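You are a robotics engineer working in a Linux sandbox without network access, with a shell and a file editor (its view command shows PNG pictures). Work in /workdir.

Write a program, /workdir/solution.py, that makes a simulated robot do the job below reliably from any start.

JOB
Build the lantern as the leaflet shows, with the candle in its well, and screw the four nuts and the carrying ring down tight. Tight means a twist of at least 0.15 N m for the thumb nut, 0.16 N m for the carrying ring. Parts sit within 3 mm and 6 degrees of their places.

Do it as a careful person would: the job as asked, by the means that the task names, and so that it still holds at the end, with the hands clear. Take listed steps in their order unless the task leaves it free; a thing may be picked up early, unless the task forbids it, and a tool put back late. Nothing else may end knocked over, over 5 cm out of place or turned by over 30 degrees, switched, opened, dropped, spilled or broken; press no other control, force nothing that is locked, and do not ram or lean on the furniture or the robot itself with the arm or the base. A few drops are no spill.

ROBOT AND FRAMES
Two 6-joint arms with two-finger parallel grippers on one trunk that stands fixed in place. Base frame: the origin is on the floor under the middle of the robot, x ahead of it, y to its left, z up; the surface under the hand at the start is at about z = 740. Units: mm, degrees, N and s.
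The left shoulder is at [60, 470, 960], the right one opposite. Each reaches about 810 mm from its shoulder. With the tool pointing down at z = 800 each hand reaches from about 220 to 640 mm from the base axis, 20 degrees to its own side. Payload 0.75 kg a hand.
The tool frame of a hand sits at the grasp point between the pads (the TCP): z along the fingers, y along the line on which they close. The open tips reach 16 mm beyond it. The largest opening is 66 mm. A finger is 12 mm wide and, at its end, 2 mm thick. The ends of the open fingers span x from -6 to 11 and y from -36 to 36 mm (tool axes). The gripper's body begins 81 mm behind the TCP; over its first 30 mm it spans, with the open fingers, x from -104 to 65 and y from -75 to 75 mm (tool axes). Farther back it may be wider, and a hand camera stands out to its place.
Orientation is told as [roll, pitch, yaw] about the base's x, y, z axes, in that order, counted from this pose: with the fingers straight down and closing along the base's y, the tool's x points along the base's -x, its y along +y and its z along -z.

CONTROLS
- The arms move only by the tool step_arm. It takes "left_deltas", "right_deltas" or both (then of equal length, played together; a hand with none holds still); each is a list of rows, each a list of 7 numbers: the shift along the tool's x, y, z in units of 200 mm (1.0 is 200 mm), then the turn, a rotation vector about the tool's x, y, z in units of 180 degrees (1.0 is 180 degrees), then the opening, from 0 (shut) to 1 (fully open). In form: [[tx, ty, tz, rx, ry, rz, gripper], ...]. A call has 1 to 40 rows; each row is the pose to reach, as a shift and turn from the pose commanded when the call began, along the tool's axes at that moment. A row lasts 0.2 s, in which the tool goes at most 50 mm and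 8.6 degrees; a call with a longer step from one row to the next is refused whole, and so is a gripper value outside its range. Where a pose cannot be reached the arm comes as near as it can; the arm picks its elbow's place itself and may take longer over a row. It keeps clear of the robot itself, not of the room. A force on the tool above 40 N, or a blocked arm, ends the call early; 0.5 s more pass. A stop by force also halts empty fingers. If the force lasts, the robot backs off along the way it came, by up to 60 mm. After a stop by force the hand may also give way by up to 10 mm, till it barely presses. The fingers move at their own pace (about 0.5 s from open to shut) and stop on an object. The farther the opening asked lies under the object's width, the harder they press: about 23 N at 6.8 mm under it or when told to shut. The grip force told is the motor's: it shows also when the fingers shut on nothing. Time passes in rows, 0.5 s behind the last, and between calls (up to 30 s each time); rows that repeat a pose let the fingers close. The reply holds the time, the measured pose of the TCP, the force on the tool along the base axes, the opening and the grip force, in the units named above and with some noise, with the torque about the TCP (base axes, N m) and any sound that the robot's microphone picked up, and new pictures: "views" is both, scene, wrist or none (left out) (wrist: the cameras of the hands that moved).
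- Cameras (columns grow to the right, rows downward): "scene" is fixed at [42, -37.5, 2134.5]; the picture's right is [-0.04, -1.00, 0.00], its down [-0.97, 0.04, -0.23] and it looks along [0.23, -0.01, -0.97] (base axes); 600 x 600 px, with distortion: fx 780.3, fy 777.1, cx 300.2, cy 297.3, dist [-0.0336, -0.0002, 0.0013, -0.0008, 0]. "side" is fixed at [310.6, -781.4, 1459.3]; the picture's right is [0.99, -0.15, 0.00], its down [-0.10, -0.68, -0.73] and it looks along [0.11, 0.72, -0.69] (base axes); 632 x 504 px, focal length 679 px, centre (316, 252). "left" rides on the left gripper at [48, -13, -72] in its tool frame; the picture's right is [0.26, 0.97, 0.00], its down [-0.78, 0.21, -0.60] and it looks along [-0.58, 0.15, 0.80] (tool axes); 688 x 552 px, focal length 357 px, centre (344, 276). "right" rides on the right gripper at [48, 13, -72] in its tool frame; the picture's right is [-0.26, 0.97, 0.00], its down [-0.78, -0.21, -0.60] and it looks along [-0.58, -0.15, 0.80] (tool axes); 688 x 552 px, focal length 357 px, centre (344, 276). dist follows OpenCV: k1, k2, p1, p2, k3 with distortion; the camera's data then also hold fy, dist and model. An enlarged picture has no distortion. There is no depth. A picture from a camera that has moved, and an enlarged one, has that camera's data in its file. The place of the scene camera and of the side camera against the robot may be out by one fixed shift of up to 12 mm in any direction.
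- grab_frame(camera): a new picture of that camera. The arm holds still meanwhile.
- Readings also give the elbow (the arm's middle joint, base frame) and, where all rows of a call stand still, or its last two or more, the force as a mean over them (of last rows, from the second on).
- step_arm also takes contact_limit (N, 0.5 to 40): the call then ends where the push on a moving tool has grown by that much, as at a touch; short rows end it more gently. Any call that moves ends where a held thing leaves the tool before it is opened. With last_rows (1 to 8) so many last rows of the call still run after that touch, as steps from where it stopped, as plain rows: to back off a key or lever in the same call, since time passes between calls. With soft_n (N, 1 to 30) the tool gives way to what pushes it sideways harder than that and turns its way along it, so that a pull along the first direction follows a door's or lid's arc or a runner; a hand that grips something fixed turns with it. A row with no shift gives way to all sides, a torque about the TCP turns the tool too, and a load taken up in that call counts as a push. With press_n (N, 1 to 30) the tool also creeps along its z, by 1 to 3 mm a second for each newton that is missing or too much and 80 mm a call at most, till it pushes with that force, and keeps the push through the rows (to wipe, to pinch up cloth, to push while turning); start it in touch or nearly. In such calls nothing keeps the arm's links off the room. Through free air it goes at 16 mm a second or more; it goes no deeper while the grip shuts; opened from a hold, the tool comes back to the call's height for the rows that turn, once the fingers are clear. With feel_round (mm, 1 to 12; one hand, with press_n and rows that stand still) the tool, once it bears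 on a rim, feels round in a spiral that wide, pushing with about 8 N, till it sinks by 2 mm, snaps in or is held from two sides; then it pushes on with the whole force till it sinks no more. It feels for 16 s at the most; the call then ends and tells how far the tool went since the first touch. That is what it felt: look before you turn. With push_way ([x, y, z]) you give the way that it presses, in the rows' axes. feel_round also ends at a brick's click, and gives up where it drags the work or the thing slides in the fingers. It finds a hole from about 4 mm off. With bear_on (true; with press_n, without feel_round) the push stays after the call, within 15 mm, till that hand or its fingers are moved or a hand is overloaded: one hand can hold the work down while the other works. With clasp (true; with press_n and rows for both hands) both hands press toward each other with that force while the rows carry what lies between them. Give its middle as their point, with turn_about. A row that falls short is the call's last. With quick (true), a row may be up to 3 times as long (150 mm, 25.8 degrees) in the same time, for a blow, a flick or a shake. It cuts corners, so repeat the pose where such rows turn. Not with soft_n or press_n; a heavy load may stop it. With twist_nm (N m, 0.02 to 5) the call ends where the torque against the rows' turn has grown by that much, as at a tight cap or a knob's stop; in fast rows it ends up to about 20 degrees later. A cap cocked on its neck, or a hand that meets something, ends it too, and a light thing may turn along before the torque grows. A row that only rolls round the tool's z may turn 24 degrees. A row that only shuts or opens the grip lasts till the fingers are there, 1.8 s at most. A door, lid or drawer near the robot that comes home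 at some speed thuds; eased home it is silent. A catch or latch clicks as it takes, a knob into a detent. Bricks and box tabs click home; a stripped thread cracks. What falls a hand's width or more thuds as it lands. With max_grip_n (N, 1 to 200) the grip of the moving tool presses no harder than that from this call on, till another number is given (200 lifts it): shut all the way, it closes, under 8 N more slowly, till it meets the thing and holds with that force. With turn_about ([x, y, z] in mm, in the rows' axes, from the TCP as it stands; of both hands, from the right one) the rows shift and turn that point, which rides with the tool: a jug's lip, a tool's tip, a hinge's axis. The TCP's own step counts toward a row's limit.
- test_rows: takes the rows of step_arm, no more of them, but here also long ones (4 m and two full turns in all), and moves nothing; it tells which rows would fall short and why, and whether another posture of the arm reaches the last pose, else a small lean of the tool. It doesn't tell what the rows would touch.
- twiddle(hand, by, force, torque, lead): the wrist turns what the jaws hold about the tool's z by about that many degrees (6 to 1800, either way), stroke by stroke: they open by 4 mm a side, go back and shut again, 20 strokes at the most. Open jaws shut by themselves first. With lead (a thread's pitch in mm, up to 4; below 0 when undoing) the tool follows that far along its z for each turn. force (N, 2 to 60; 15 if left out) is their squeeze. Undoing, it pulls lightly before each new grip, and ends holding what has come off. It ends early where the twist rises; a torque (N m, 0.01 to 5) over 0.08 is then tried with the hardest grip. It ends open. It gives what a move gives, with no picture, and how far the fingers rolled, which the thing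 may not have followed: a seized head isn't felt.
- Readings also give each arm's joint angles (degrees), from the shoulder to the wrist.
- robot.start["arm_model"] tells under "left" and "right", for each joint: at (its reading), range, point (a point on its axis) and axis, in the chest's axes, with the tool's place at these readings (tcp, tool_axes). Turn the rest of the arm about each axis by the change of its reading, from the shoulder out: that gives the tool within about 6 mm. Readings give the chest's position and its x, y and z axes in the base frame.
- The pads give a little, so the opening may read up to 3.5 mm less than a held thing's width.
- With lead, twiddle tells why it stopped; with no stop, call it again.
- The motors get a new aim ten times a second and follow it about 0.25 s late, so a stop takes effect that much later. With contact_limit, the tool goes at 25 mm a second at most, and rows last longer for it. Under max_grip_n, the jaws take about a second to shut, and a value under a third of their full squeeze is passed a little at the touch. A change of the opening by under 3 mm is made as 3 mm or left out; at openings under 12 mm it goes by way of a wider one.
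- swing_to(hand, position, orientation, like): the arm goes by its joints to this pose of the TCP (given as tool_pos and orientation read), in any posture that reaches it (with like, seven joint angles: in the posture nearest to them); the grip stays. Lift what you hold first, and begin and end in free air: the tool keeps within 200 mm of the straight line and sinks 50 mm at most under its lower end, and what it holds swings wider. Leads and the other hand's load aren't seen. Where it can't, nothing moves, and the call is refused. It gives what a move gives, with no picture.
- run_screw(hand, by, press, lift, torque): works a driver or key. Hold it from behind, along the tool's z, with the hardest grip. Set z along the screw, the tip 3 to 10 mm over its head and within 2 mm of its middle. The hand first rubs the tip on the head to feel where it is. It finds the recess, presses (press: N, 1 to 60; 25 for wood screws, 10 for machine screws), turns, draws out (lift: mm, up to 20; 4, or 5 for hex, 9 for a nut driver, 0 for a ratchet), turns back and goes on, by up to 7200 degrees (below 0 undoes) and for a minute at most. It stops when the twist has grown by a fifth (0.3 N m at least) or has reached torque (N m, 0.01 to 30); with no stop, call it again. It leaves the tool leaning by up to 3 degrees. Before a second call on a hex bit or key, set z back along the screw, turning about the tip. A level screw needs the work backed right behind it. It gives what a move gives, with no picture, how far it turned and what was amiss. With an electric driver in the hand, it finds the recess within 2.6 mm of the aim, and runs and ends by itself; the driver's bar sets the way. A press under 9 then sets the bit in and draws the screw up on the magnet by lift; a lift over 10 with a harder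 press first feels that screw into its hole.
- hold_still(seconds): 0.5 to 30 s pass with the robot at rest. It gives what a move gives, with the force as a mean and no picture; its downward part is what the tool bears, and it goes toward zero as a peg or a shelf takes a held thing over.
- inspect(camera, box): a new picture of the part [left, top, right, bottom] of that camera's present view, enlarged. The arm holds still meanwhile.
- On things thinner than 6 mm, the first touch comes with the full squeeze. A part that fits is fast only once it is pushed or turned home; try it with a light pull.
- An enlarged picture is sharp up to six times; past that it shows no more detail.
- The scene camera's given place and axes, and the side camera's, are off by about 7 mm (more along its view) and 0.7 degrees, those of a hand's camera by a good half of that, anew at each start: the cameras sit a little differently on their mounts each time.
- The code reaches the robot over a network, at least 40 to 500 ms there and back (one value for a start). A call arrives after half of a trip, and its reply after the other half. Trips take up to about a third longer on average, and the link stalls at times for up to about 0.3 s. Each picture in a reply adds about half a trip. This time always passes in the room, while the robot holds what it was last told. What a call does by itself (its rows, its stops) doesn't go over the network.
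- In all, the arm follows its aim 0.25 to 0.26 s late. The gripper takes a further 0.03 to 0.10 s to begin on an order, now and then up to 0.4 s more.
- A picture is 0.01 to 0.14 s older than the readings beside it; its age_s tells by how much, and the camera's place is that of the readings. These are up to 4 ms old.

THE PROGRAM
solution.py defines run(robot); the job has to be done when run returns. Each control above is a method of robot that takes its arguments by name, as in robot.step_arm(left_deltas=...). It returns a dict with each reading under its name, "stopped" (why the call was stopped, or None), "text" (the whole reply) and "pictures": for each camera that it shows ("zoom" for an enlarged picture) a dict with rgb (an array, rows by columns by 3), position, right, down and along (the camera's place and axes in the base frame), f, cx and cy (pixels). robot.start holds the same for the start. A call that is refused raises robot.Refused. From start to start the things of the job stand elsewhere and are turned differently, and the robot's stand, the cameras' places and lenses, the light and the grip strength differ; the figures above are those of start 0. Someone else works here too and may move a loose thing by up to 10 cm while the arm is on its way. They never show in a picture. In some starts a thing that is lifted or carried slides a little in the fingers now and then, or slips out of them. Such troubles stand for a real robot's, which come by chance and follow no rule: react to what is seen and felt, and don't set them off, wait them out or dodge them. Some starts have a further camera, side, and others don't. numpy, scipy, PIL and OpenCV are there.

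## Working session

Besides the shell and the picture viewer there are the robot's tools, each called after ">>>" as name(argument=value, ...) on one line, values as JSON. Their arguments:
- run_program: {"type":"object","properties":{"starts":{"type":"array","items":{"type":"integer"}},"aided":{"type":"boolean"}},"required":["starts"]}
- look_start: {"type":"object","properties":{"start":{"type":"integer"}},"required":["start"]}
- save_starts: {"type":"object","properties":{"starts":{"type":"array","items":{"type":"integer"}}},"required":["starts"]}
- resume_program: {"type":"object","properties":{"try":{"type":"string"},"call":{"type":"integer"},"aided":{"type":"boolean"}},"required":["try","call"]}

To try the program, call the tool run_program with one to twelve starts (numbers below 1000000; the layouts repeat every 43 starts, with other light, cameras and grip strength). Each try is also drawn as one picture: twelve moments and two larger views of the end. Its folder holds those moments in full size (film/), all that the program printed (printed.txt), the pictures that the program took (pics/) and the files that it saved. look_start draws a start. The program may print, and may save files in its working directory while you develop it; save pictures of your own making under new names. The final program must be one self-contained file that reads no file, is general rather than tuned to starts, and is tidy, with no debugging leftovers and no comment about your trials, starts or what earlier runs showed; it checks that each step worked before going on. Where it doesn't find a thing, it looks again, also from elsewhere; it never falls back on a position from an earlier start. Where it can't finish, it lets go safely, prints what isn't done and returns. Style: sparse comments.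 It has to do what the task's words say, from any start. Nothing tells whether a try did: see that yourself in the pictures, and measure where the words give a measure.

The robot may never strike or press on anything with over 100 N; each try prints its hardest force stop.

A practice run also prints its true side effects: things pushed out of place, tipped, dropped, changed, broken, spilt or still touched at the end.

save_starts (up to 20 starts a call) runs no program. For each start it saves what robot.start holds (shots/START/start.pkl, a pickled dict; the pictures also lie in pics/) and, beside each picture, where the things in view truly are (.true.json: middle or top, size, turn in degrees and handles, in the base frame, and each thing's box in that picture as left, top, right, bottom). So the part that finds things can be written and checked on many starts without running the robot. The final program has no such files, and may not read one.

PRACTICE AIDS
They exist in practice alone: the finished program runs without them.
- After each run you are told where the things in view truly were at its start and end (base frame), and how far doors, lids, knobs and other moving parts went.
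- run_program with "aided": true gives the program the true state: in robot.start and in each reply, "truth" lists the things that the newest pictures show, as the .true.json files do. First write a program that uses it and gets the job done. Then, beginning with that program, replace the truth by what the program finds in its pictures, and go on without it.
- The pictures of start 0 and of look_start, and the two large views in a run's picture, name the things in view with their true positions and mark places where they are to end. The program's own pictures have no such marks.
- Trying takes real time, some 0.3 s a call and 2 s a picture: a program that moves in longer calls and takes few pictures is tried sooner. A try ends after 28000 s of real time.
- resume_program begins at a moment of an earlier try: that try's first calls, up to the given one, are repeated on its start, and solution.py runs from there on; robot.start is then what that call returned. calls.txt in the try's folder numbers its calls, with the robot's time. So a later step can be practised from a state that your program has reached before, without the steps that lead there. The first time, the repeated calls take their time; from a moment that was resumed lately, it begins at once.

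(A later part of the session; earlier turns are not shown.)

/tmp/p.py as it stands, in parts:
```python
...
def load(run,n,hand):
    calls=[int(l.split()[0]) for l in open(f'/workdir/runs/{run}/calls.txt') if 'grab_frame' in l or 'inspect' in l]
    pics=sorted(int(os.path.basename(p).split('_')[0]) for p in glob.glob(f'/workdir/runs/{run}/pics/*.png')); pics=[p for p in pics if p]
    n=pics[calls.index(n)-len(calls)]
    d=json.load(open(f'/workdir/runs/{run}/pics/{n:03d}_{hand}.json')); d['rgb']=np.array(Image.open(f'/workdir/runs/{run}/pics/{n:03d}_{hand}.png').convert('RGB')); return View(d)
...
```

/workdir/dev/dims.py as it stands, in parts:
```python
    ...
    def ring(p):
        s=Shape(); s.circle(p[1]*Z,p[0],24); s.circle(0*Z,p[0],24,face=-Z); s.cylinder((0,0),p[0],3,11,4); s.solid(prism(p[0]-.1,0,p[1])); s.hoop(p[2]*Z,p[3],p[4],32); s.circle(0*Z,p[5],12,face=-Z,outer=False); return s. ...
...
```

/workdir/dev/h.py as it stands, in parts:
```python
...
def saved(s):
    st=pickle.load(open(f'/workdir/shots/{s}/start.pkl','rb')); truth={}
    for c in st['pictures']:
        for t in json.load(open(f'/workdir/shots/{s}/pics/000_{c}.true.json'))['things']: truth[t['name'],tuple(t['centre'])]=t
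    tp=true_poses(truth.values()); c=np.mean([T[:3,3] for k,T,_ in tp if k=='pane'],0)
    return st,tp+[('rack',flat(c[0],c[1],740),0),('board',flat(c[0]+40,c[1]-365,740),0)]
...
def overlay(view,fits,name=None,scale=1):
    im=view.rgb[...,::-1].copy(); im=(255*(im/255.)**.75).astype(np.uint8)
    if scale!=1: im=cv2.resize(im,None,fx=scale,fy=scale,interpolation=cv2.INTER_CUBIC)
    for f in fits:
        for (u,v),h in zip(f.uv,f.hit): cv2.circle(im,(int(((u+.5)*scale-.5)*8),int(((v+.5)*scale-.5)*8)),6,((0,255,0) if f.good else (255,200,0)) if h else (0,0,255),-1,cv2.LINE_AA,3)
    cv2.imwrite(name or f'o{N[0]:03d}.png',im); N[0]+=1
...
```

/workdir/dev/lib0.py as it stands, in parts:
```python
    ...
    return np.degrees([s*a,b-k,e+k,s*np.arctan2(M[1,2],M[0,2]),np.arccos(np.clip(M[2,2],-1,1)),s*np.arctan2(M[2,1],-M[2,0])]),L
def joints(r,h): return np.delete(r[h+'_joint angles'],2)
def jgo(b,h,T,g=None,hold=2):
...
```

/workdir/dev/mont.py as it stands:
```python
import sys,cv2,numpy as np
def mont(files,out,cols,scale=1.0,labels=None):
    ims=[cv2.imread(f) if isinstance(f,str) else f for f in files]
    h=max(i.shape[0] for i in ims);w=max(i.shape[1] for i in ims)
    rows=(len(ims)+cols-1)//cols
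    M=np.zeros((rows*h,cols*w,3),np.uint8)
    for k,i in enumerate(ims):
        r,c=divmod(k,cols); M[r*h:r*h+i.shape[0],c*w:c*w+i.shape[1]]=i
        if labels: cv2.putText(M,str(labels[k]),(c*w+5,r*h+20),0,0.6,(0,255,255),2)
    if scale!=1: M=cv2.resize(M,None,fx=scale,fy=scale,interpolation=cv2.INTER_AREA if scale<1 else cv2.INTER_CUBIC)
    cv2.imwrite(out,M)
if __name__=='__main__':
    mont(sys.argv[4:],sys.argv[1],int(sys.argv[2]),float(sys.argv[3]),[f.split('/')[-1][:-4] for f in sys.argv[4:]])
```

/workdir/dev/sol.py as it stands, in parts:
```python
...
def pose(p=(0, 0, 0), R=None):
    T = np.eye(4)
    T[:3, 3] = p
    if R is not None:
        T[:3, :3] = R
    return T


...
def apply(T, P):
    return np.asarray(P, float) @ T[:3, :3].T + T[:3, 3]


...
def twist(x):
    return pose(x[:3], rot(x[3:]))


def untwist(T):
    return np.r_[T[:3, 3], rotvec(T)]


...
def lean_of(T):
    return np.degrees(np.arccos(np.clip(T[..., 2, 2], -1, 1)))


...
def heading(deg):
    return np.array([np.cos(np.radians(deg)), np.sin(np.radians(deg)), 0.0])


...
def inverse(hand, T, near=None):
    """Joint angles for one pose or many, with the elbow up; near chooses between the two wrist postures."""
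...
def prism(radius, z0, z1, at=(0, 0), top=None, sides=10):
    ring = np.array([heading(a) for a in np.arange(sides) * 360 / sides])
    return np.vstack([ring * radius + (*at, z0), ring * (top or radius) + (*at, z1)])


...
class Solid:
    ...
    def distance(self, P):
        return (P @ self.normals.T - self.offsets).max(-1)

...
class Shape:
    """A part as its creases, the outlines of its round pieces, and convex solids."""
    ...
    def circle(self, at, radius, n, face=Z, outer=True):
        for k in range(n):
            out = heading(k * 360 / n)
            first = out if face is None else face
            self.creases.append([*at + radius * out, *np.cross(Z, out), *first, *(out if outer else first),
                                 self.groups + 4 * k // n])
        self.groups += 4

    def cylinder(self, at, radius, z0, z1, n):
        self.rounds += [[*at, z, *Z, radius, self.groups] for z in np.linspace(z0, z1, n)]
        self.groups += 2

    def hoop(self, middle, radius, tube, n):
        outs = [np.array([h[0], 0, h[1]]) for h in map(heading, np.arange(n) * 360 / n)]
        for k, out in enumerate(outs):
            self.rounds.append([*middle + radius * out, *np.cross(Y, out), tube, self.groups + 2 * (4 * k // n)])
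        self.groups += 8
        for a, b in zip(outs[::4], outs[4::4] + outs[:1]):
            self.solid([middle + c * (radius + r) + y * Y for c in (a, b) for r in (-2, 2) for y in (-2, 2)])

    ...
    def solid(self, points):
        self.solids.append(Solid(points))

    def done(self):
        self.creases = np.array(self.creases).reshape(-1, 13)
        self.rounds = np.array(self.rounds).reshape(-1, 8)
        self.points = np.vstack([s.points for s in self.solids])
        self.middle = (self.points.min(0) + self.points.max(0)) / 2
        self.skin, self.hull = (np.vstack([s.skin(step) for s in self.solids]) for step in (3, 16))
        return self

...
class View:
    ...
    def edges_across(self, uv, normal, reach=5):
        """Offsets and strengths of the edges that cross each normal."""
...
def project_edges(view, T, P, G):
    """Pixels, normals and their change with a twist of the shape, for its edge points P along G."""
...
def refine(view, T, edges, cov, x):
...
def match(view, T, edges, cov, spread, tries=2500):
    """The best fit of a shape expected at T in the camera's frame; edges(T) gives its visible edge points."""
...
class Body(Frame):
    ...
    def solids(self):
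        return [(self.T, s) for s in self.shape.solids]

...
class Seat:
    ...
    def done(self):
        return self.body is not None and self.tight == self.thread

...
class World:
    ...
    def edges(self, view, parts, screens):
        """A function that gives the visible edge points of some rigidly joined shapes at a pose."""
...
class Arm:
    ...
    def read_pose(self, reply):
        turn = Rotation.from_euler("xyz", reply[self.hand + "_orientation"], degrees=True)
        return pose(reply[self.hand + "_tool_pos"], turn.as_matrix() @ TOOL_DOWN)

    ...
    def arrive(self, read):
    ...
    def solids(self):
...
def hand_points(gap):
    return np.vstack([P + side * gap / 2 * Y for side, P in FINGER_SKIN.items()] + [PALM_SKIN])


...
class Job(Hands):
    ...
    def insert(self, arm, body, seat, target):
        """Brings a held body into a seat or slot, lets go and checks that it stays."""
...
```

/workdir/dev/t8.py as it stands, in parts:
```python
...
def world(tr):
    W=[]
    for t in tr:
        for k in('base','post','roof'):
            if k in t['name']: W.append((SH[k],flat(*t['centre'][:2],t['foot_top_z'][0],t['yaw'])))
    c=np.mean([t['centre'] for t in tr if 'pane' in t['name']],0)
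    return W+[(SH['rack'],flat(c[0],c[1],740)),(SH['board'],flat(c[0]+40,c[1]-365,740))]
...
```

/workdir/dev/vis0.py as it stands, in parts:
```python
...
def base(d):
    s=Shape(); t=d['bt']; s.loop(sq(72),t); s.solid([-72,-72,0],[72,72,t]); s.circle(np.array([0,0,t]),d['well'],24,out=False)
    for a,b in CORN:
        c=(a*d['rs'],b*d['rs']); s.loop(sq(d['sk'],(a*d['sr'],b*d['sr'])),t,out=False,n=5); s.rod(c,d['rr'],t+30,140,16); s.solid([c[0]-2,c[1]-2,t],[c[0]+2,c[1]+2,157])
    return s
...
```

View /workdir/view/a.png

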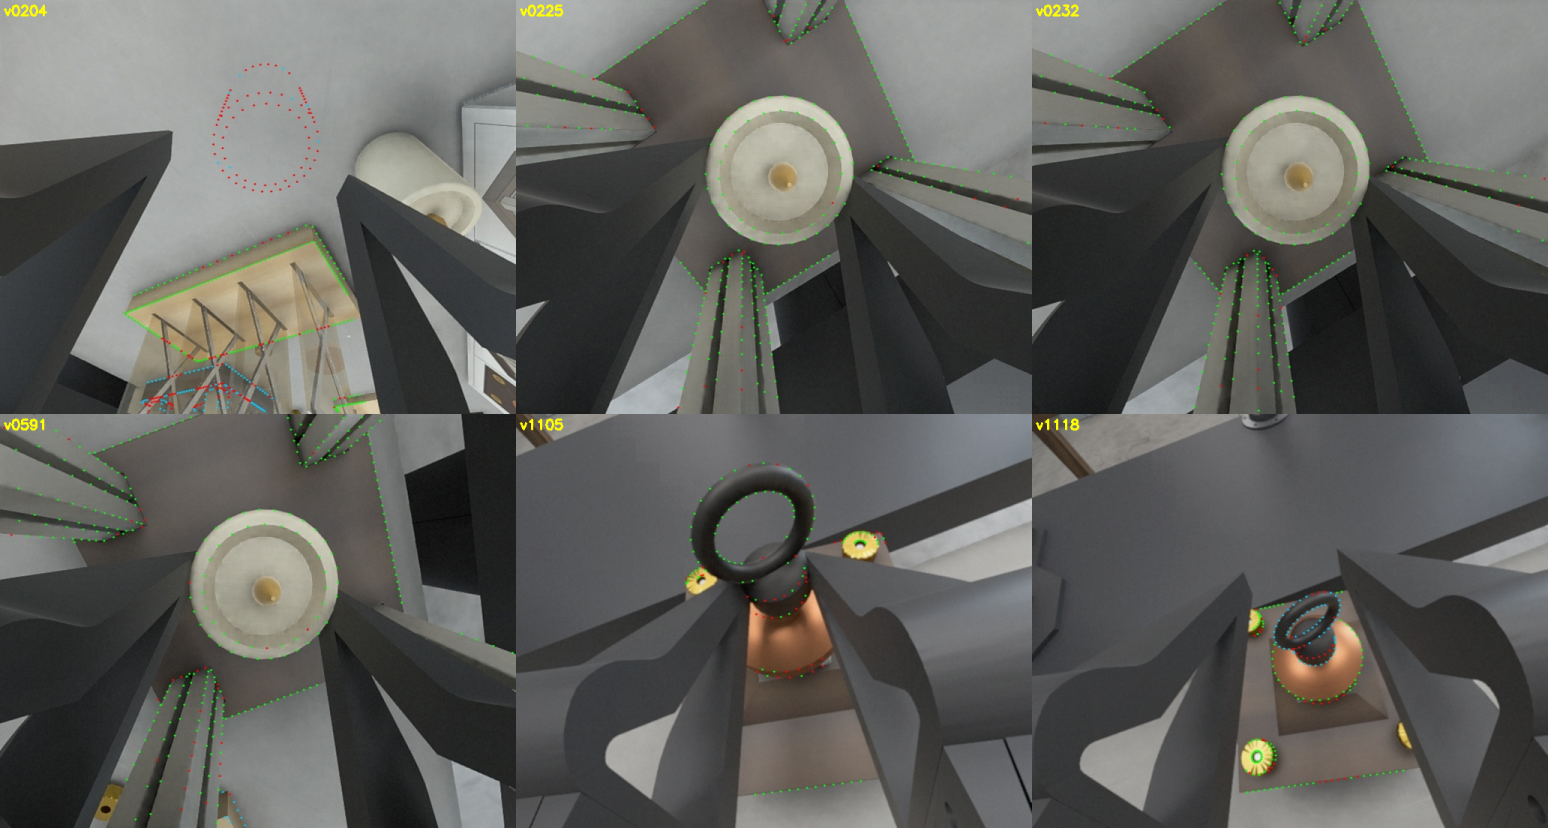

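```bash
cd /workdir; grep -l "carrying ring" shots/*/pics/*.true.json | wc -l; grep -h -o '{[^{]*carrying ring[^}]*}' shots/*/pics/*.true.json | head -3; python3 - <<'E'
import json,glob
n=0
for f in glob.glob('/workdir/shots/*/pics/*.true.json'):
    for t in json.load(open(f))['things']:
        if 'ring' in t['name'] and n<4: print(f,t); n+=1
E
cat /tmp/p.py; grep -h "gap" runs/025_start{0,3,27}/log.txt | sed -E 's/.*gap ([0-9.]+) g([0-9.]+).*/\1 \2/' | awk '$2>15{print int($1*2+.5)/2}' | sort -n | uniq -c | awk '$1>3{printf "%s:%s ",$2,$1}'
```

```text
0
import sys,re; sys.path.insert(0,'/workdir/dev')
from hj import *
from PIL import Image
def load(run,n,hand):
    calls=[int(l.split()[0]) for l in open(f'/workdir/runs/{run}/calls.txt') if 'grab_frame' in l or 'inspect' in l]
    pics=sorted(int(os.path.basename(p).split('_')[0]) for p in glob.glob(f'/workdir/runs/{run}/pics/*.png')); pics=[p for p in pics if p]
    n=pics[calls.index(n)-len(calls)]
    d=json.load(open(f'/workdir/runs/{run}/pics/{n:03d}_{hand}.json')); d['rgb']=np.array(Image.open(f'/workdir/runs/{run}/pics/{n:03d}_{hand}.png').convert('RGB')); return View(d)
def cases(run):
    n=0; out=[]; ck=None; inhand=False
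    for l in open(f'/workdir/runs/{run}/log.txt'):
        if l.startswith('#'): n=int(l[1:].split()[0])
        if 'CHECKPOINT' in l: ck=int(l.split()[1])
        if 'PLAN pane' in l: w=l.split(); hand=w[2]; spot=eval(l.split('spot')[1].split('to')[0]); camz=float(w[w.index('camz')+1]); n0=n
        if 'LOOK' in l and 'pane:' in l and 'miss' in l:
            k=next(k for k in range(n+1,n+4) if os.path.exists(f'/workdir/runs/{run}/v{k:04d}.jpg') and (not out or k>out[-1][0]))
            out.append((k,ck,hand,spot,camz,l.split('true')[1].strip()))
    return out
if __name__=='__main__':
  for run in sys.argv[1:]:
    for k,ck,hand,spot,camz,tr in cases(run):
        job=pickle.load(open(f'/workdir/runs/{run}/ck{ck}.pkl','rb')); w=job.world; arm=w.arms[hand]; arm.gap=1.5
        b=w.parts['pane'][0]; b.shape=SHAPES['pane']
        held=flat(*spot,0)@pose(R=rot(-np.degrees(np.arcsin(camz))*Y*1)@TOOL_DOWN)@pose(-PAD)
        if abs(held[2,0]-camz)>.05: held=flat(*spot,0)@pose(R=rot(np.degrees(np.arcsin(camz))*Y)@TOOL_DOWN)@pose(-PAD)
        v=load(run,k,hand); t=time.time(); fits=[]
        for th in range(-24,25,4):
            b.put(turned(inv(held),th*inv(held)[:3,1],PAD),arm.tool,np.zeros(6)); b.loosen((2,.3,2,.5,2,.5),inv(b.local)@pose(PAD))
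            H=b.jacobian_in(arm.camera); cov=H@w.P@H.T+FIT_NOISE
            scr=[(inv(arm.camera.local)@pose(s*(1.5+2)*Y),FINGERS[s],0) for s in(1,-1)]
            f=match(v,inv(arm.camera.local)@b.local,w.edges(v,[(b.shape,np.eye(4))],scr),cov,cov,1000)
            f.x=untwist(held@b.local@twist(f.x)); fits.append(f); f.cov=cov
        sc=[f.hits-.6*f.count-.3*f.surprise for f in fits]; f=fits[np.argmax(sc)]; cov=f.cov; print(np.round(sc).astype(int))
        f.good=True
        if f.info is None: continue
        post=np.linalg.inv(f.info+np.linalg.inv(cov)); x=untwist(inv(pose(spot))@twist(f.x)@pose(spot))
        print(k,f'{f.share:.2f}/{f.count} s{f.surprise:.0f}',x.round(1),'sd',np.sqrt(np.diag(post)).round(2),tr,f'{time.time()-t:.1f}')
        overlay(v,[f],f'/workdir/view/p{k}.png',2)
0:6 2:132 5:21 18.5:178 19:104 19.5:41 20:56 21:84 21.5:262 23:49 33.5:41 42.5:248 43:15 51.5:4 52:14 53:10 
```

```bash
cd /workdir; cat > dev/ld.py <<'E'
import sys,re; sys.path.insert(0,'/workdir/dev')
from hj import *
from PIL import Image
def load(run,n):
    calls=[int(l.split()[0]) for l in open(f'/workdir/runs/{run}/calls.txt') if 'grab_frame' in l or 'inspect' in l]
    pics=sorted((int(os.path.basename(p).split('_')[0]),p) for p in glob.glob(f'/workdir/runs/{run}/pics/*.png')); pics=[p for p in pics if p[0]]
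    n=min(c for c in calls if c>=n); p=pics[calls.index(n)-len(calls)][1]
    d=json.load(open(p[:-3]+'json')); d['rgb']=np.array(Image.open(p).convert('RGB')); return View(d)
def ck(run,n):
    job=pickle.load(open(f'/workdir/runs/{run}/ck{n}.pkl','rb'))
    for k,g in job.world.parts.items():
        for b in g: b.shape=SHAPES[k]
    return job
def crop(v,u,w,s=4,g=.55):
    im=v.rgb[max(u[1]-w,0):max(u[1]-w,0)+2*w,u[0]-w:u[0]+w,::-1]; im=(255*(im/255.)**g).astype(np.uint8); return cv2.resize(im,None,fx=s,fy=s,interpolation=cv2.INTER_CUBIC)
E
python3 - <<'E'
import sys; sys.path.insert(0,'/workdir/dev')
from ld import *
ims=[crop(load(r,n),u,130,2) for r,n,u in [('025_start0',831,(280,100)),('025_start0',837,(310,150)),('025_start0',889,(310,130)),('025_start27',617,(310,130)),('025_start27',624,(310,130)),('025_start27',637,(350,230))]]
cv2.imwrite('view/a.png',np.vstack([np.hstack(ims[:3]),np.hstack(ims[3:])]))
E
```

```text
(no output)
```

View /workdir/view/a.png

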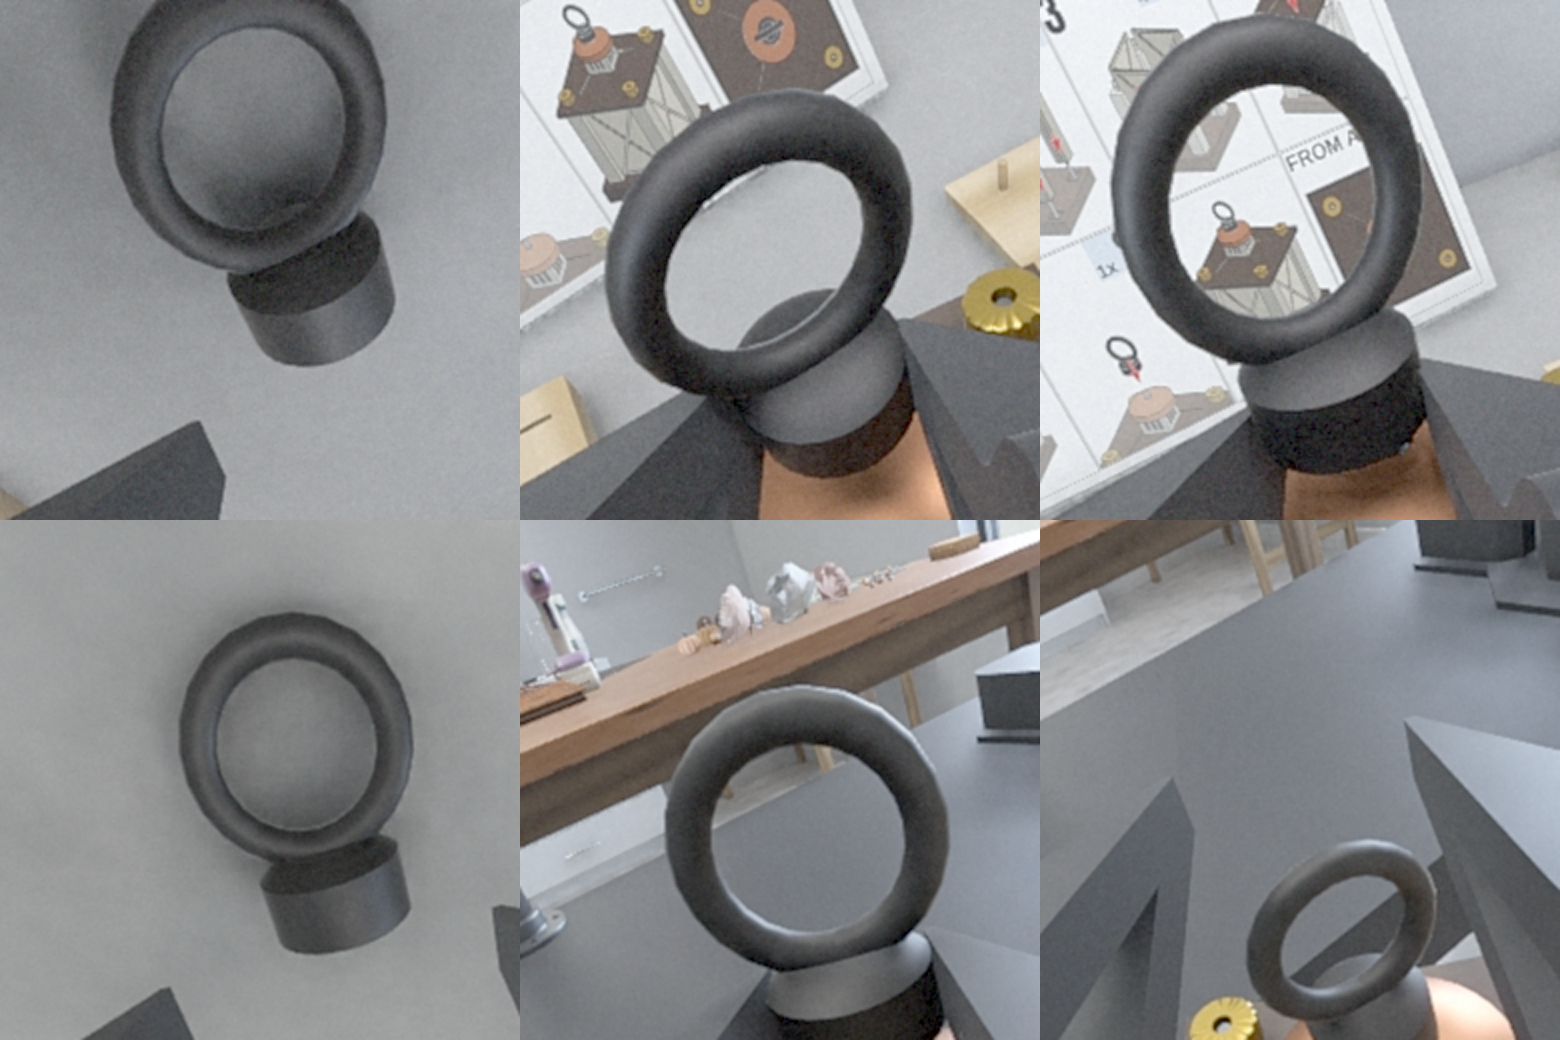

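```bash
cd /workdir; cat > /tmp/r.py <<'E'
import sys; sys.path.insert(0,'/workdir/dev')
from ld import *
from scipy.optimize import least_squares
def shape(h,zc,R,t,r=11.95):
    s = Shape(); s.circle(h * Z, r, 36); s.circle(0 * Z, r, 36, face=-Z); s.cylinder((0, 0), r, 2, h-2, 4)
    s.solid(np.vstack([prism(11.8, 0, h), prism(2, h, h+1.5)])); s.hoop(zc * Z, R, t, 48); return s.done()
w=World()
def E(v,s,gap,arm):
    scr=[(inv(arm.camera.local)@pose(k*gap/2*Y),FINGERS[k],1) for k in(1,-1)]
    return w.edges(v,[(s,np.eye(4))],scr)
cases=[('025_start0',831,828,48),('025_start0',837,828,22),('025_start0',889,828,22),('025_start27',617,615,48),('025_start27',624,615,23),('025_start3',1094,1091,48),('025_start3',1105,1091,23)]
guess={831:(280,100,130),837:(300,150,130),889:(310,130,130),617:(325,120,110),624:(320,150,130),1094:0,1105:0}
s0=shape(12,29,15,2.9); out=[]
for run,n,c,gap in cases:
    job=ck(run,c); arm=job.world.arms['right']; v=load(run,n); arm.arrive(v.told@inv(arm.mount)); b=job.world.one('ring')
    if gap>40: T=inv(arm.camera.T)@b.T; 
    else: T=Tin
    best=None
    for k in range(40):
        T1=T@pose((0,0,20))@twist(rng.standard_normal(6)*(2,2,2,7,7,7))@pose((0,0,-20))
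        cov=np.diag([3,3,3,6,6,6])**2.; e=E(v,s0,gap,arm)
        f=match(v,T1,e,cov,cov,300)
        for _ in range(3): T1=T1@twist(f.x); f=refine(v,T1,e,cov,np.zeros(6))
        if best is None or f.hits>best[0].hits: best=f,T1@twist(f.x)
    f,T1=best; f.good=True; overlay(v,[f],f'/workdir/view/r{n}.png'); W=arm.camera.T@T1
    print(run,n,f'{f.share:.2f}/{f.count}','world',W[:3,3].round(1),'lean',lean_of(W).round(1),'x-tilt',np.degrees(np.arcsin(W[2,0])).round(1),'tool',untwist(arm.camera.local@T1).round(1),flush=True)
    out.append((v,T1,gap,arm))
    if gap>40:
        g=LYING_GRASPS['ring'][0]; nxt=load(run,n+2)
        Tin=None
    if gap>40:
        tilt={831:-65,617:-90,1094:-65}[n]
        cands=[inv(arm.camera.local)@inv(G) for G in g.held if abs(180-lean_of(G)+tilt)<1 and G[2,0]>0]
        Tin=cands[0]
pickle.dump([(v.rgb,v.f,v.c,T,g,a.camera.local) for v,T,g,a in out],open('/tmp/ring.pkl','wb'))
def score(p):
    s=shape(*p); tot=0
    for k,(v,T,gap,arm) in enumerate(out):
        e=E(v,s,gap,arm); cov=np.diag([3,3,3,6,6,6])**2.
        for _ in range(2): f=refine(v,T,e,cov,np.zeros(6)); T=T@twist(f.x)
        P,G,_=e(T); uv,nrm,J=project_edges(v,T,P,G); off,st=v.edges_across(uv,nrm)
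        tot+=(st*np.exp(-.5*(off/.6)**2)).max(1).mean(); new.append((v,T,gap,arm))
    return tot/len(out)
p=np.array([12,29,15,2.9]); new=[]; b=score(p)
for step in(.5,.25,.1):
  for _ in range(4):
    for d in list(np.eye(4)*(1,1,1,.3))+[np.array([1,1,0,0]),np.array([0,1,1,0])]:
        for sg in(1,-1):
            new=[]; q=p+sg*step*d; c=score(q)
            if c>b: b,p,out=c,q,new
  print(p,b,flush=True)
for v,T,g,arm in out: W=arm.camera.T@T; print(untwist(arm.camera.local@T).round(1))
E
OMP_NUM_THREADS=1 python3 /tmp/r.py; python3 dev/mont.py view/a.png 4 .55 view/r{831,837,889,617,624,1094,1105}.png
```

```text
025_start0 831 0.75/133 world [ 343.  -299.7  753.3] lean 100.0 x-tilt 16.7 tool [ 11.1  -5.5  39.2 -69.2  95.9 -43.9]
025_start0 837 0.73/124 world [281.2  -8.7 955.7] lean 4.4 x-tilt -3.7 tool [ -2.4   0.5  15.5 -66.5 103.3 -42.2]
025_start0 889 0.69/131 world [284.9  -4.6 947.9] lean 0.7 x-tilt 0.2 tool [  2.6  -0.3  15.1 -58.5  86.1 -48.4]
025_start27 617 0.81/140 world [ 337.8 -216.1  753.2] lean 103.6 x-tilt 0.4 tool [  0.3   1.5  41.4 -68.6  69.8 -68.8]
025_start27 624 0.78/119 world [305.9  -1.9 953.4] lean 0.7 x-tilt 0.3 tool [ -4.9  -0.2  14.2 -70.3  70.2 -69.3]
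025_start3 1094 0.74/125 world [ 417.9 -332.6  752.8] lean 99.9 x-tilt 17.5 tool [ 13.1   0.6  42.3 -71.9 103.2 -46.9]
025_start3 1105 0.72/129 world [284.1 -78.  946.9] lean 3.6 x-tilt -3.5 tool [ -3.8  -0.   16.9 -69.9  99.8 -44.8]
[12.5 28.5 15.   2.9] 0.5660975844573837
[12.25 28.5  15.    2.9 ] 0.5678331477092622
[12.25 28.6  15.    2.9 ] 0.5728777325963083
[ 11.6  -5.5  38.7 -69.   96.2 -43.5]
[ -1.9  -0.1  15.2 -67.2 102.8 -41. ]
[  2.9  -0.2  14.5 -57.7  85.7 -48.4]
[  0.7   1.6  40.4 -68.5  68.7 -70.3]
[ -4.5  -0.   13.4 -69.1  69.1 -70.7]
[ 13.2   0.6  41.9 -71.8 102.4 -47.7]
[ -3.3  -0.1  16.4 -69.9 100.  -44.2]
```

View /workdir/view/a.png

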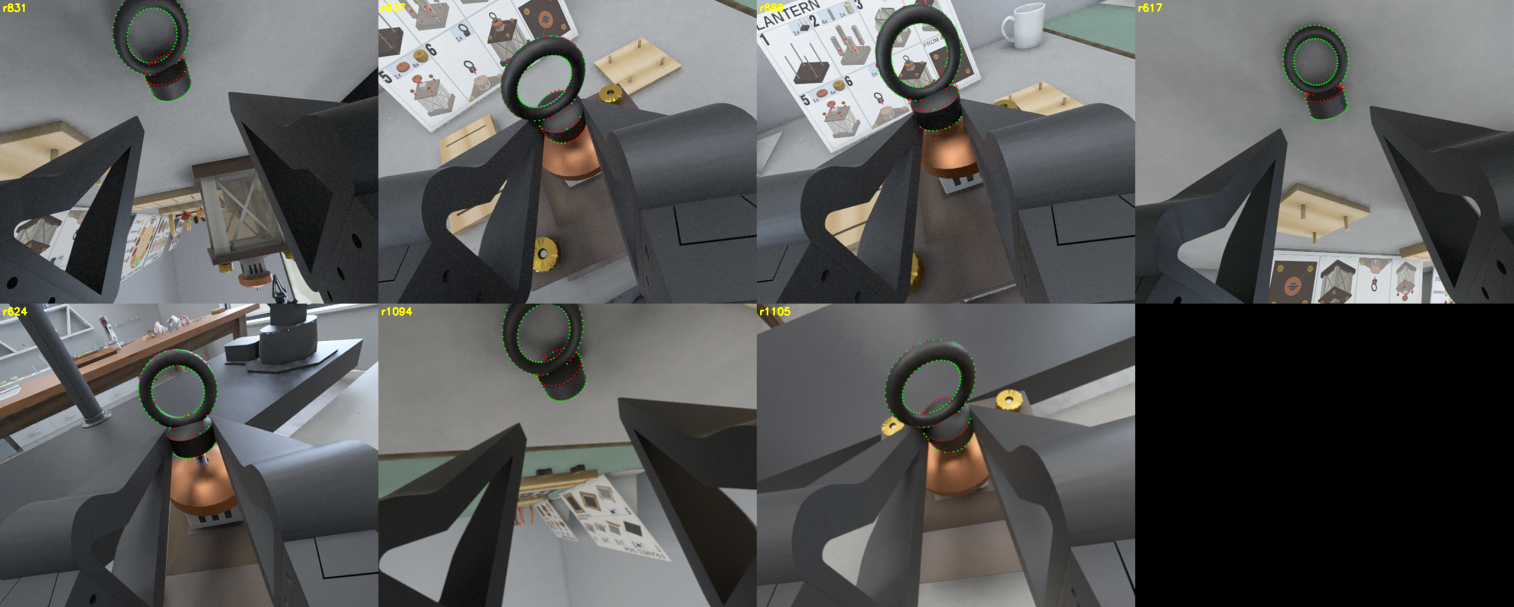

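```bash
cd /workdir; W=150 dev/lg 025_start0 722 742 -s | sed -E 's/(board|rack):[0-9.]+\/[0-9]+ //g'; grep -h "^#.*twist_nm" -A1 runs/025_start0/log.txt | head -8 | cut -c1-200;  grep -c . runs/025_start0/log.txt; W=150 dev/lg 025_start3 212 222 -s
python3 - <<'E'
import sys; sys.path.insert(0,'/workdir/dev')
from ld import *
job=ck('025_start3',201); w=job.world; arm=w.arms['left']; v=load('025_start3',225); arm.arrive(v.told@inv(arm.mount))
print('tool in base',untwist(inv(job.base.T)@arm.T@pose(R=TOOL_DOWN)))
for b in w.parts['post']:
    P=apply(arm.T,hand_points(43)); d=b.shape.solids[0].distance(apply(inv(b.T),P)); k=d.argmin(); print(d[k].round(1),hand_points(43)[k])
E
```

```text
#722  L 2r [0,0,0,0,0,0,0] -> t1293.2 [240.2,29.1,909.8] [-0.1,2.2,90.6] F[1.21,-1.85,1.33] M[0.13,0.07,0] gap 18.5 g23.2
#723  L {'twist_nm': 0.15} 28r [0,0,0,-0,-0,-44,0] -> t1299.1 [239.7,29.9,909.3] [2.1,0.5,167.1] F[0,1.5,-0.5] M[-0.09,0.01,-0.13] gap 18.5 g23.0
! stopped in row 26 (left hand): the torque grew by the amount asked; the commanded pose is now the measured one
#724  L 2r [0,0,0,0,0,0,31] -> t1300.1 [239.8,29.8,909.4] [2.1,0.5,168.1] F[-0.29,0.95,-0.65] M[-0.05,0,0] gap 30.5 g0.0
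#725  L 14r [0,0,0,0,0,76.4,31] -> t1303.7 [239.3,29.6,909.4] [0.1,2.2,91.5] F[0.2,0.3,0.5] M[-0.05,0,0] gap 30.5 g0.1
LOOK base+:0.83/35 nut:0.87/55 | miss [0.6,0.7,-0.4,-1.5,-0.2,-0] true [243,35,893] z887.0 y54 t0
#727  L 2r [0.5,-0,3.4,-0,-0.6,0.2,31] -> t1305.1 [239.8,30.1,908.2] [0,1.9,91.8] F[-1.1,2.6,0.8] M[-0.11,0.01,0] gap 30.5 g0.0
#728  L 2r [0.8,1.2,0.1,-0.2,0.1,1,31] -> t1306.1 [238.9,29.5,908.4] [0.3,2,90.9] F[-1.1,2.5,0.2] M[-0.03,-0.01,-0.05] gap 30.5 g0.1
#729  L 2r [0,0,0,0,0,0,0] -> t1307.4 [239,29.4,908.4] [0.3,2.1,90.8] F[-0.74,2.53,1.26] M[0.02,-0.03,0.06] gap 19.8 g23.0
#730  L 4r [0,0,0,0,-0,4,0] -> t1308.8 [238.5,28.9,908.4] [0,2,86.6] F[0.2,1.7,-0.2] M[-0.12,0,-0.07] gap 19.2 g23.1
#731  L 4r [0,0,0,0,0,4,0] -> t1310.2 [238.3,28.1,908.5] [-0.2,2,82.9] F[-0.3,1.8,-0.2] M[-0.05,0,0.05] gap 18.8 g22.9
#732  L 4r [0,0,0,0,-0,4,0] -> t1311.7 [238.2,27.9,908.5] [-0.3,2,79.5] F[-1.8,2.7,-0.1] M[-0.08,-0.04,0.1] gap 18.5 g22.8
#733  L 4r [0,0,0,0,0,4,0] -> t1313.1 [238.2,27.9,908.5] [-0.5,2,75.5] F[0.6,1.9,-0.8] M[-0.17,0.01,0.13] gap 18.5 g22.4
#734  L 4r [0,0,0,0,-0,4,0] -> t1314.5 [238.2,27.7,908.5] [-0.6,2,72] F[-0.5,2.2,-0.2] M[-0.15,-0.07,0.15] gap 18.8 g23.0
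#735  L 4r [0,0,0,0,-0,4,0] -> t1316.0 [238,27.4,908.4] [-0.7,2,67.9] F[-1.1,1.8,0.3] M[-0.14,-0.11,0.25] gap 18.8 g23.1
#736  L 4r [0,0,0,0,0,4,0] -> t1317.4 [237.6,27.1,908.4] [-0.8,2,64] F[-0.9,0.6,0.6] M[-0.02,-0.04,0.18] gap 19.0 g22.9
#737  L 4r [0,0,0,0,-0,4,0] -> t1318.9 [233.2,25.5,908.4] [-0.9,1.9,57.8] F[-1.8,0,1.4] M[-0.14,-0.04,-0.14] gap 13.2 g22.7
#738  L 4r [0,0,0,0,0,4,0] -> t1320.6 [230.8,24.5,908.7] [-0.9,1.9,54] F[-0.2,0.4,-0.7] M[-0.06,0,-0.01] gap 0.0 g18.0
! stopped in row 4 (left hand): the held thing left the tool; the commanded pose is now the measured one
#739  L 4r [0,0,0,0,0,4,0] -> t1322.0 [230.8,24.7,908.8] [-1,1.8,50.2] F[-0.5,1.6,0.3] M[-0.09,-0.04,0.05] gap 0.0 g18.3
TIGHTEN 0.193
#740  L 2r [0,0,0,0,0,0,31] -> t1323.7 [230.8,24.6,908.9] [-1,1.8,50.2] F[-0.49,1.06,-0.36] M[-0.08,-0.03,0.01] gap 31.0 g0.1
LOOK base+:0.73/79 nut:0.84/56 | miss [0.5,0.8,-0.4,-1,-0.8,0] true [244,40,893] z887.0 y52 t0
#742  L 5r [9.3,1.3,-57.4,1,0.7,0.9,31] -> t1325.9 [225.1,21.5,955.6] [-1.1,1.9,49.2] F[0.5,-0.2,-2] M[-0.09,-0.03,0.01] gap 31.0 g0.1
CHECKPOINT 742 t1325.9 nut
> install nut
PLAN nut left cost 3.6 tilt 22/22 camz 0.37 w20.5 spot [0,0,7] to [338,31,893]
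#483 [1102] R {'twist_nm': 0.15} 28r [0.0, 0.0, 0.0, 0.0, -0.0, -44.0, 0.0] -> t850.9 [252.0, -67.2, 909.3] [1.6, -0.8, -91.8] F[-0.2, 1.0, 0.5] M[-0.08, 0.11, 0.01] gap 18.8 g23.3
#484 [1128] R  2r [0.0, 0.0, 0.0, 0.0, 0.0, 0.0, 31.0] -> t852.1 [251.7, -66.8, 909.5] [1.5, -0.7, -91.8] F[-0.27, 0.25, -1.68] M[-0.01, -0.03, -0.01] gap 30.8 g0.1
--
#491 [1141] R {'twist_nm': 0.15} 28r [0.0, 0.0, 0.0, 0.0, 0.0, -44.0, 0.0] -> t866.8 [250.9, -70.7, 908.8] [1.5, -1.1, -91.3] F[0.1, 0.7, -1.6] M[0.09, -0.07, 0.04] gap 18.8 g22.9
#492 [1163] R  2r [0.0, 0.0, 0.0, 0.0, 0.0, 0.0, 31.0] -> t868.1 [251.1, -70.7, 909.0] [1.5, -1.1, -91.8] F[0.67, 1.63, -2.44] M[-0.04, 0.04, 0.0] gap 30.8 g0.1
--
#498 [1174] R {'twist_nm': 0.15} 28r [0.0, 0.0, 0.0, -0.0, -0.0, -44.0, 0.0] -> t881.7 [249.4, -71.3, 906.1] [2.0, -0.8, -91.4] F[1.5, 2.7, 0.6] M[-0.04, -0.04, 0.02] gap 18.5 g22.8
#499 [1196] R  2r [0.0, 0.0, 0.0, 0.0, 0.0, 0.0, 31.0] -> t882.9 [248.0, -71.0, 906.4] [2.0, -0.8, -91.4] F[0.67, 0.76, -1.63] M[0.05, -0.05, 0.01] gap 30.5 g0.1
1352
#212  L 3r [16.2,2.4,-27.9,-0.3,1.1,-0.4,0] -> t415.6 [609.3,226.2,816.3] [1,23.8,-176.7] F[0.7,0,-2.2] M[-0.02,-0.08,-0.01] gap 42.7 g25.9
#213  L 23r [-324.9,243,-146,-18.4,-1.8,42.1,0] -> t421.1 [269.8,-33.2,835.8] [-0.3,25.3,136.5] F[-0.3,0.2,1] M[0.11,0.03,0.04] gap 42.7 g26.1
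LOOK base+:0.93/272 candle:1.00/54 | miss [-0.1,8.3,15,2.2,-1.3,0] true [284,-30,812] z773.0 y91 t2
> enter left candle candle
#215  L 2r [0.7,4.9,3.7,-1.7,-1.1,-0.8,0] -> t422.9 [266.6,-35.4,830.1] [1.6,23.7,136.8] F[-2.1,6.2,2.3] M[-0.16,0.03,-0.08] gap 42.7 g25.9
#216  L 2r [1,3.5,-0.2,-0.4,0.3,-0.7,0] -> t424.1 [267.1,-37,830.8] [2.1,23.9,137.9] F[-2.1,6.9,2.9] M[-0.04,0.07,-0.09] gap 42.7 g26.2
#217  L 2r [0.2,1.7,-0.5,-0.2,0,0.6,0] -> t425.2 [267.2,-37.8,831.2] [2,24,137.4] F[-2.7,8.1,4.6] M[-0.03,0.11,-0.17] gap 42.7 g25.9
#218  L 16r [-11.2,-3.4,10.4,0.4,-1.3,-0.3,0] -> t429.2 [267.2,-39.9,831.1] [2.3,24.1,137.5] F[-4.3,8.8,16.3] M[0.29,0.6,-0.32] gap 42.7 g26.1
LOOK base+:0.92/246 candle:0.96/54 | miss [0.4,-0.6,10.8,-0.2,-0.4,0] true [280,-38,807] z769.0 y91 t1
#220  L 3r [21.9,6,-28.5,-1.2,2.4,-0.1,0] -> t431.1 [266.5,-40.7,836.3] [2.4,23.7,137.8] F[0.3,0.3,-2.6] M[-0.11,-0.02,-0.02] gap 42.7 g26.2
LOOK base+:0.89/265 candle:1.00/54 | miss [-0.1,-1.8,16.2,-0.4,-0,-0] true [279,-38,813] z774.0 y91 t1
#222  L 2r [-12.9,-5.2,18.1,0.9,-1.3,0.1,0] -> t432.9 [267.4,-41.6,834] [2.7,24.4,138.1] F[-0.3,-0.3,-0.2] M[0.09,-0.02,-0.03] gap 42.7 g25.8
tool in base [ -5.7    2.12  91.14 -25.34  11.76 133.21]
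6.7 [ 22.64  46.79 -47.  ]
17.3 [-67.57  -9.43 -94.  ]
39.6 [ 45.71 -11.14 -74.  ]
8.9 [ 22.64 -46.79 -47.  ]
```

```bash
cd /workdir; cat > /tmp/r2.py <<'E'
import sys; sys.path.insert(0,'/workdir/dev')
from ld import *
for n in (0,5,9):
    st,_=saved(n)
    for h in SIDE:
        T=pose(st[h+'_tool_pos'],Rotation.from_euler('xyz',st[h+'_orientation'],degrees=True).as_matrix()@TOOL_DOWN); print(inverse(h,T),st[h+'_joint angles'])
for rgb,f,c,T,g,cam in pickle.load(open('/tmp/ring.pkl','rb')):
    v=View(dict(rgb=rgb,right=X,down=Y,along=Z,position=0*X,f=f[0],cx=c[0]+.5,cy=c[1]+.5)); eye=inv(T)[:3,3]; a0=np.degrees(np.arctan2(eye[1],eye[0])); o=[]
    for h in np.arange(-2,15,.5):
        out=np.array([heading(a0+a) for a in range(-45,46,9)]); P=12*out+h*Z; uv,nrm,J=project_edges(v,T,P,np.cross(Z,out)); off,st=v.edges_across(uv,nrm); s=(st*np.exp(-.5*(off/.6)**2)).max(1).mean()
        if s>.1:o.append(f'{h}:{s:.2f}')
    print(*o)
E
python3 /tmp/r2.py; W=170 dev/lg 025_start15 977 990 -s | cut -c1-170
```

```text
[41.39 10.55 87.35 -0.06 82.95 41.2 ] [41.4, 10.7, 0.0, 87.3, 0.0, 83.0, 41.1]
[52.49 18.92 70.47 -0.03 91.47 52.29] [52.5, 19.0, 0.0, 70.4, 0.0, 91.5, 52.2]
[52.6  19.49 74.79  0.07 86.78 52.39] [52.6, 19.6, 0.0, 74.6, 0.1, 86.9, 52.4]
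[40.55  6.9  88.99  0.01 84.89 40.35] [40.5, 7.0, 0.0, 88.9, 0.0, 84.9, 40.3]
[35.8   4.84 94.86  0.   81.16 35.7 ] [35.8, 4.9, 0.0, 94.8, 0.0, 81.2, 35.7]
[54.19 26.58 65.27  0.07 89.06 53.89] [54.2, 26.7, 0.0, 65.1, 0.1, 89.1, 53.8]
-1.5:0.11 -1.0:0.19 0.0:0.44 0.5:0.74 10.5:0.11 11.0:0.67
0.0:0.17 0.5:0.38 1.0:0.45 1.5:0.29 2.0:0.15 10.5:0.19 11.0:0.58 11.5:0.34 13.5:0.14 14.0:0.18 14.5:0.17
-0.5:0.20 0.0:0.41 0.5:0.24 10.5:0.14 11.0:0.57
-2.0:0.12 -1.0:0.12 0.0:0.80 0.5:0.23 1.5:0.11 11.0:0.71 14.5:0.18
0.0:0.70 0.5:0.14 1.5:0.13 11.0:0.78
-2.0:0.10 0.0:0.81 0.5:0.46 10.5:0.25 11.0:0.37 13.0:0.10
-2.0:0.12 0.0:0.36 0.5:0.60 1.0:0.29 9.0:0.11 10.5:0.19 11.0:0.68 11.5:0.18 12.5:0.15 13.0:0.19 14.0:0.11
#977  L 5r [0.8,1.1,-46.1,-0.4,-0.3,0,31] -> t1913.9 [368.3,84.6,950.2] [0.3,-0.9,82.9] F[2.1,-0.5,-2.1] M[-0.06,-0.03,0.02] gap 30.9 g0.1
CHECKPOINT 977 t1913.9 nut
> install ring
> ferry ring
PLAN ring right cost 10.3 tilt 32/31 camz -0.52 w6 spot [-11,3,38] to [381,-129,755]
#978  L 26r [-540,310.4,-162.7,-3.6,-10.1,62.7,31] -> t1922.3 [125.9,659.7,1117.8] [6.1,-7,19.8] F[0.8,1.6,0.9] M[-0.04,0.04,0.03] gap 30.9 g0.1
#979  R 34r [-202.7,751.8,274.5,-14,-28.6,-38.6,19] -> t1930.0 [597.9,-67.3,782.4] [-6.7,-31.4,23.3] F[-0.9,-1.5,1.6] M[-0.02,0,0.01] gap 18.6 g0.0
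LOOK board:0.93/30 ring:0.48/84 | at [591.5,-41.8,746.3] y71 
#981  R 3r [11.5,2.3,19.3,-2.2,-0.9,-2.3,19] -> t1931.9 [599.6,-64.4,764.9] [-5.9,-32.6,26] F[0.2,0.2,3.8] M[-0.04,0.07,-0.01] gap 18.5 g0.0
#982  R 3r [4,4.1,2.7,-0,-0.1,-0.2,19] -> t1933.3 [600.9,-65.1,763.1] [-6.1,-33.4,26] F[0.3,0.1,10.2] M[0.13,0.28,0.04] gap 18.1 g0.0
#983  R 2r [-0.9,2.5,-1.8,-0.3,0.4,-0.2,19] -> t1934.4 [599.9,-67.5,760.4] [-5.8,-32.6,25.8] F[-0.5,-3.2,5.9] M[0.1,0.06,0.06] gap 18.3 g0.1
#984  R 2r [-0.6,2.4,-1,0.1,-0.2,-0.1,19] -> t1935.6 [599.6,-67.6,760.3] [-5.8,-32.5,25.8] F[-0.6,-2,5.1] M[0.1,-0.04,0.02] gap 18.4 g0.1
#985  R 2r [0,0,0,0,0,0,0] -> t1937.0 [598.1,-65,761.2] [-6.4,-32.7,26.6] F[0.75,-0.49,4.72] M[-0.03,0.04,-0.04] gap 3.9 g29.0
#986  R 3r [-20.6,-3,-29.1,0,-0.9,-0.3,0] -> t1938.4 [589.2,-62.7,770.3] [-7,-31.3,27.8] F[4.2,4.1,-2.3] M[0.03,-0.03,0.06] gap 3.9 g28.5
> set_down right ring 
#987  R 11r [195.2,-12.8,-126.2,19.2,1.7,36.4,0] -> t1941.4 [387.5,-162.5,796] [-1.4,-34.2,-16.6] F[-0.4,1.9,0.6] M[-0.05,0.06,-0.05] gap 3.5 g29.1
LOOK board:0.93/41 ring:0.64/39(s25) | at [389.8,-144,782.9] y23 
#989  R 5r [13.1,4.5,21.9,0.6,-8.9,-1.2,0] -> t1943.7 [387.6,-163.2,768] [-3,-42.5,-14.5] F[-0.8,-1,0.1] M[0.05,0.04,-0.03] gap 3.5 g29.0
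#990  R 6r [6.4,-3,6.8,0.6,0.9,-0.6,0] -> t1944.4 [388.5,-163.8,767] [-3.4,-42.7,-14.4] F[-0.4,-1.8,1.1] M[0.03,0.03,0.05] gap 0.0 g20.3
! stopped in row 1 (right hand): the held thing left the tool; the commanded pose is now the measured one
```

```bash
cd /workdir; cat /tmp/ed.py; sed -i 's/shape(12,29,15,2.9)/shape(11,28.7,15,2.9)/; s/p=np.array(\[12,29,15,2.9\])/p=np.array([11,28.7,15,2.9])/; s/prism(2, h, h+1.5)/prism(2, h, h+2.5)/; s/range(40)/range(25)/' /tmp/r.py; OMP_NUM_THREADS=1 python3 /tmp/r.py
```

```text
def sub(f,a,b):
    p=f'/workdir/dev/src/{f}.py'; s=open(p).read(); assert s.count(a)==1,(f,a,s.count(a)); open(p,'w').write(s.replace(a,b))
def cut(f,a,b,new):
    p=f'/workdir/dev/src/{f}.py'; s=open(p).read(); i=s.index(a); j=s.index(b,i) if b else len(s); open(p,'w').write(s[:i]+new+s[j:])
025_start0 831 0.93/132 world [ 343.  -300.3  753.5] lean 99.4 x-tilt 17.1 tool [ 11.6  -5.5  38.7 -69.3  96.5 -43.2]
025_start0 837 0.92/124 world [281.2  -8.2 956.3] lean 4.3 x-tilt -2.9 tool [ -1.9   0.1  15.1 -67.1 103.1 -41. ]
025_start0 889 0.74/130 world [284.7  -4.6 948.4] lean 1.9 x-tilt 0.1 tool [  3.   -0.3  14.9 -59.1  87.  -47.3]
025_start27 617 0.91/141 world [ 337.5 -216.4  753.7] lean 103.6 x-tilt -0.5 tool [  0.6   1.6  40.8 -69.2  69.4 -69.6]
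025_start27 624 0.87/118 world [306.3  -2.1 953.8] lean 0.8 x-tilt 0.3 tool [ -4.5  -0.2  13.8 -70.9  70.  -69.7]
025_start3 1094 0.75/134 world [ 418.1 -332.8  752.8] lean 100.8 x-tilt 15.9 tool [ 12.9   0.6  42.4 -72.9 101.8 -48.7]
025_start3 1105 0.86/129 world [284.3 -78.2 947.6] lean 3.3 x-tilt -3.3 tool [ -3.3  -0.1  16.3 -69.8 100.3 -44. ]
[10.5 28.7 15.   2.9] 0.632627697202546
[10.75 28.7  15.    2.9 ] 0.65285767298903
[10.75 28.7  15.    2.9 ] 0.65285767298903
[ 11.6  -5.5  38.8 -69.3  96.5 -43.2]
[ -1.8  -0.1  15.1 -67.5 103.1 -40.6]
[  2.9  -0.2  14.7 -58.4  86.3 -48. ]
[  0.6   1.6  40.3 -68.   68.4 -70.4]
[ -4.6  -0.1  13.6 -69.7  69.5 -69.9]
[ 13.2   0.6  41.9 -71.9 102.8 -47.4]
[ -3.2  -0.1  16.4 -70.1 100.4 -43.9]
```

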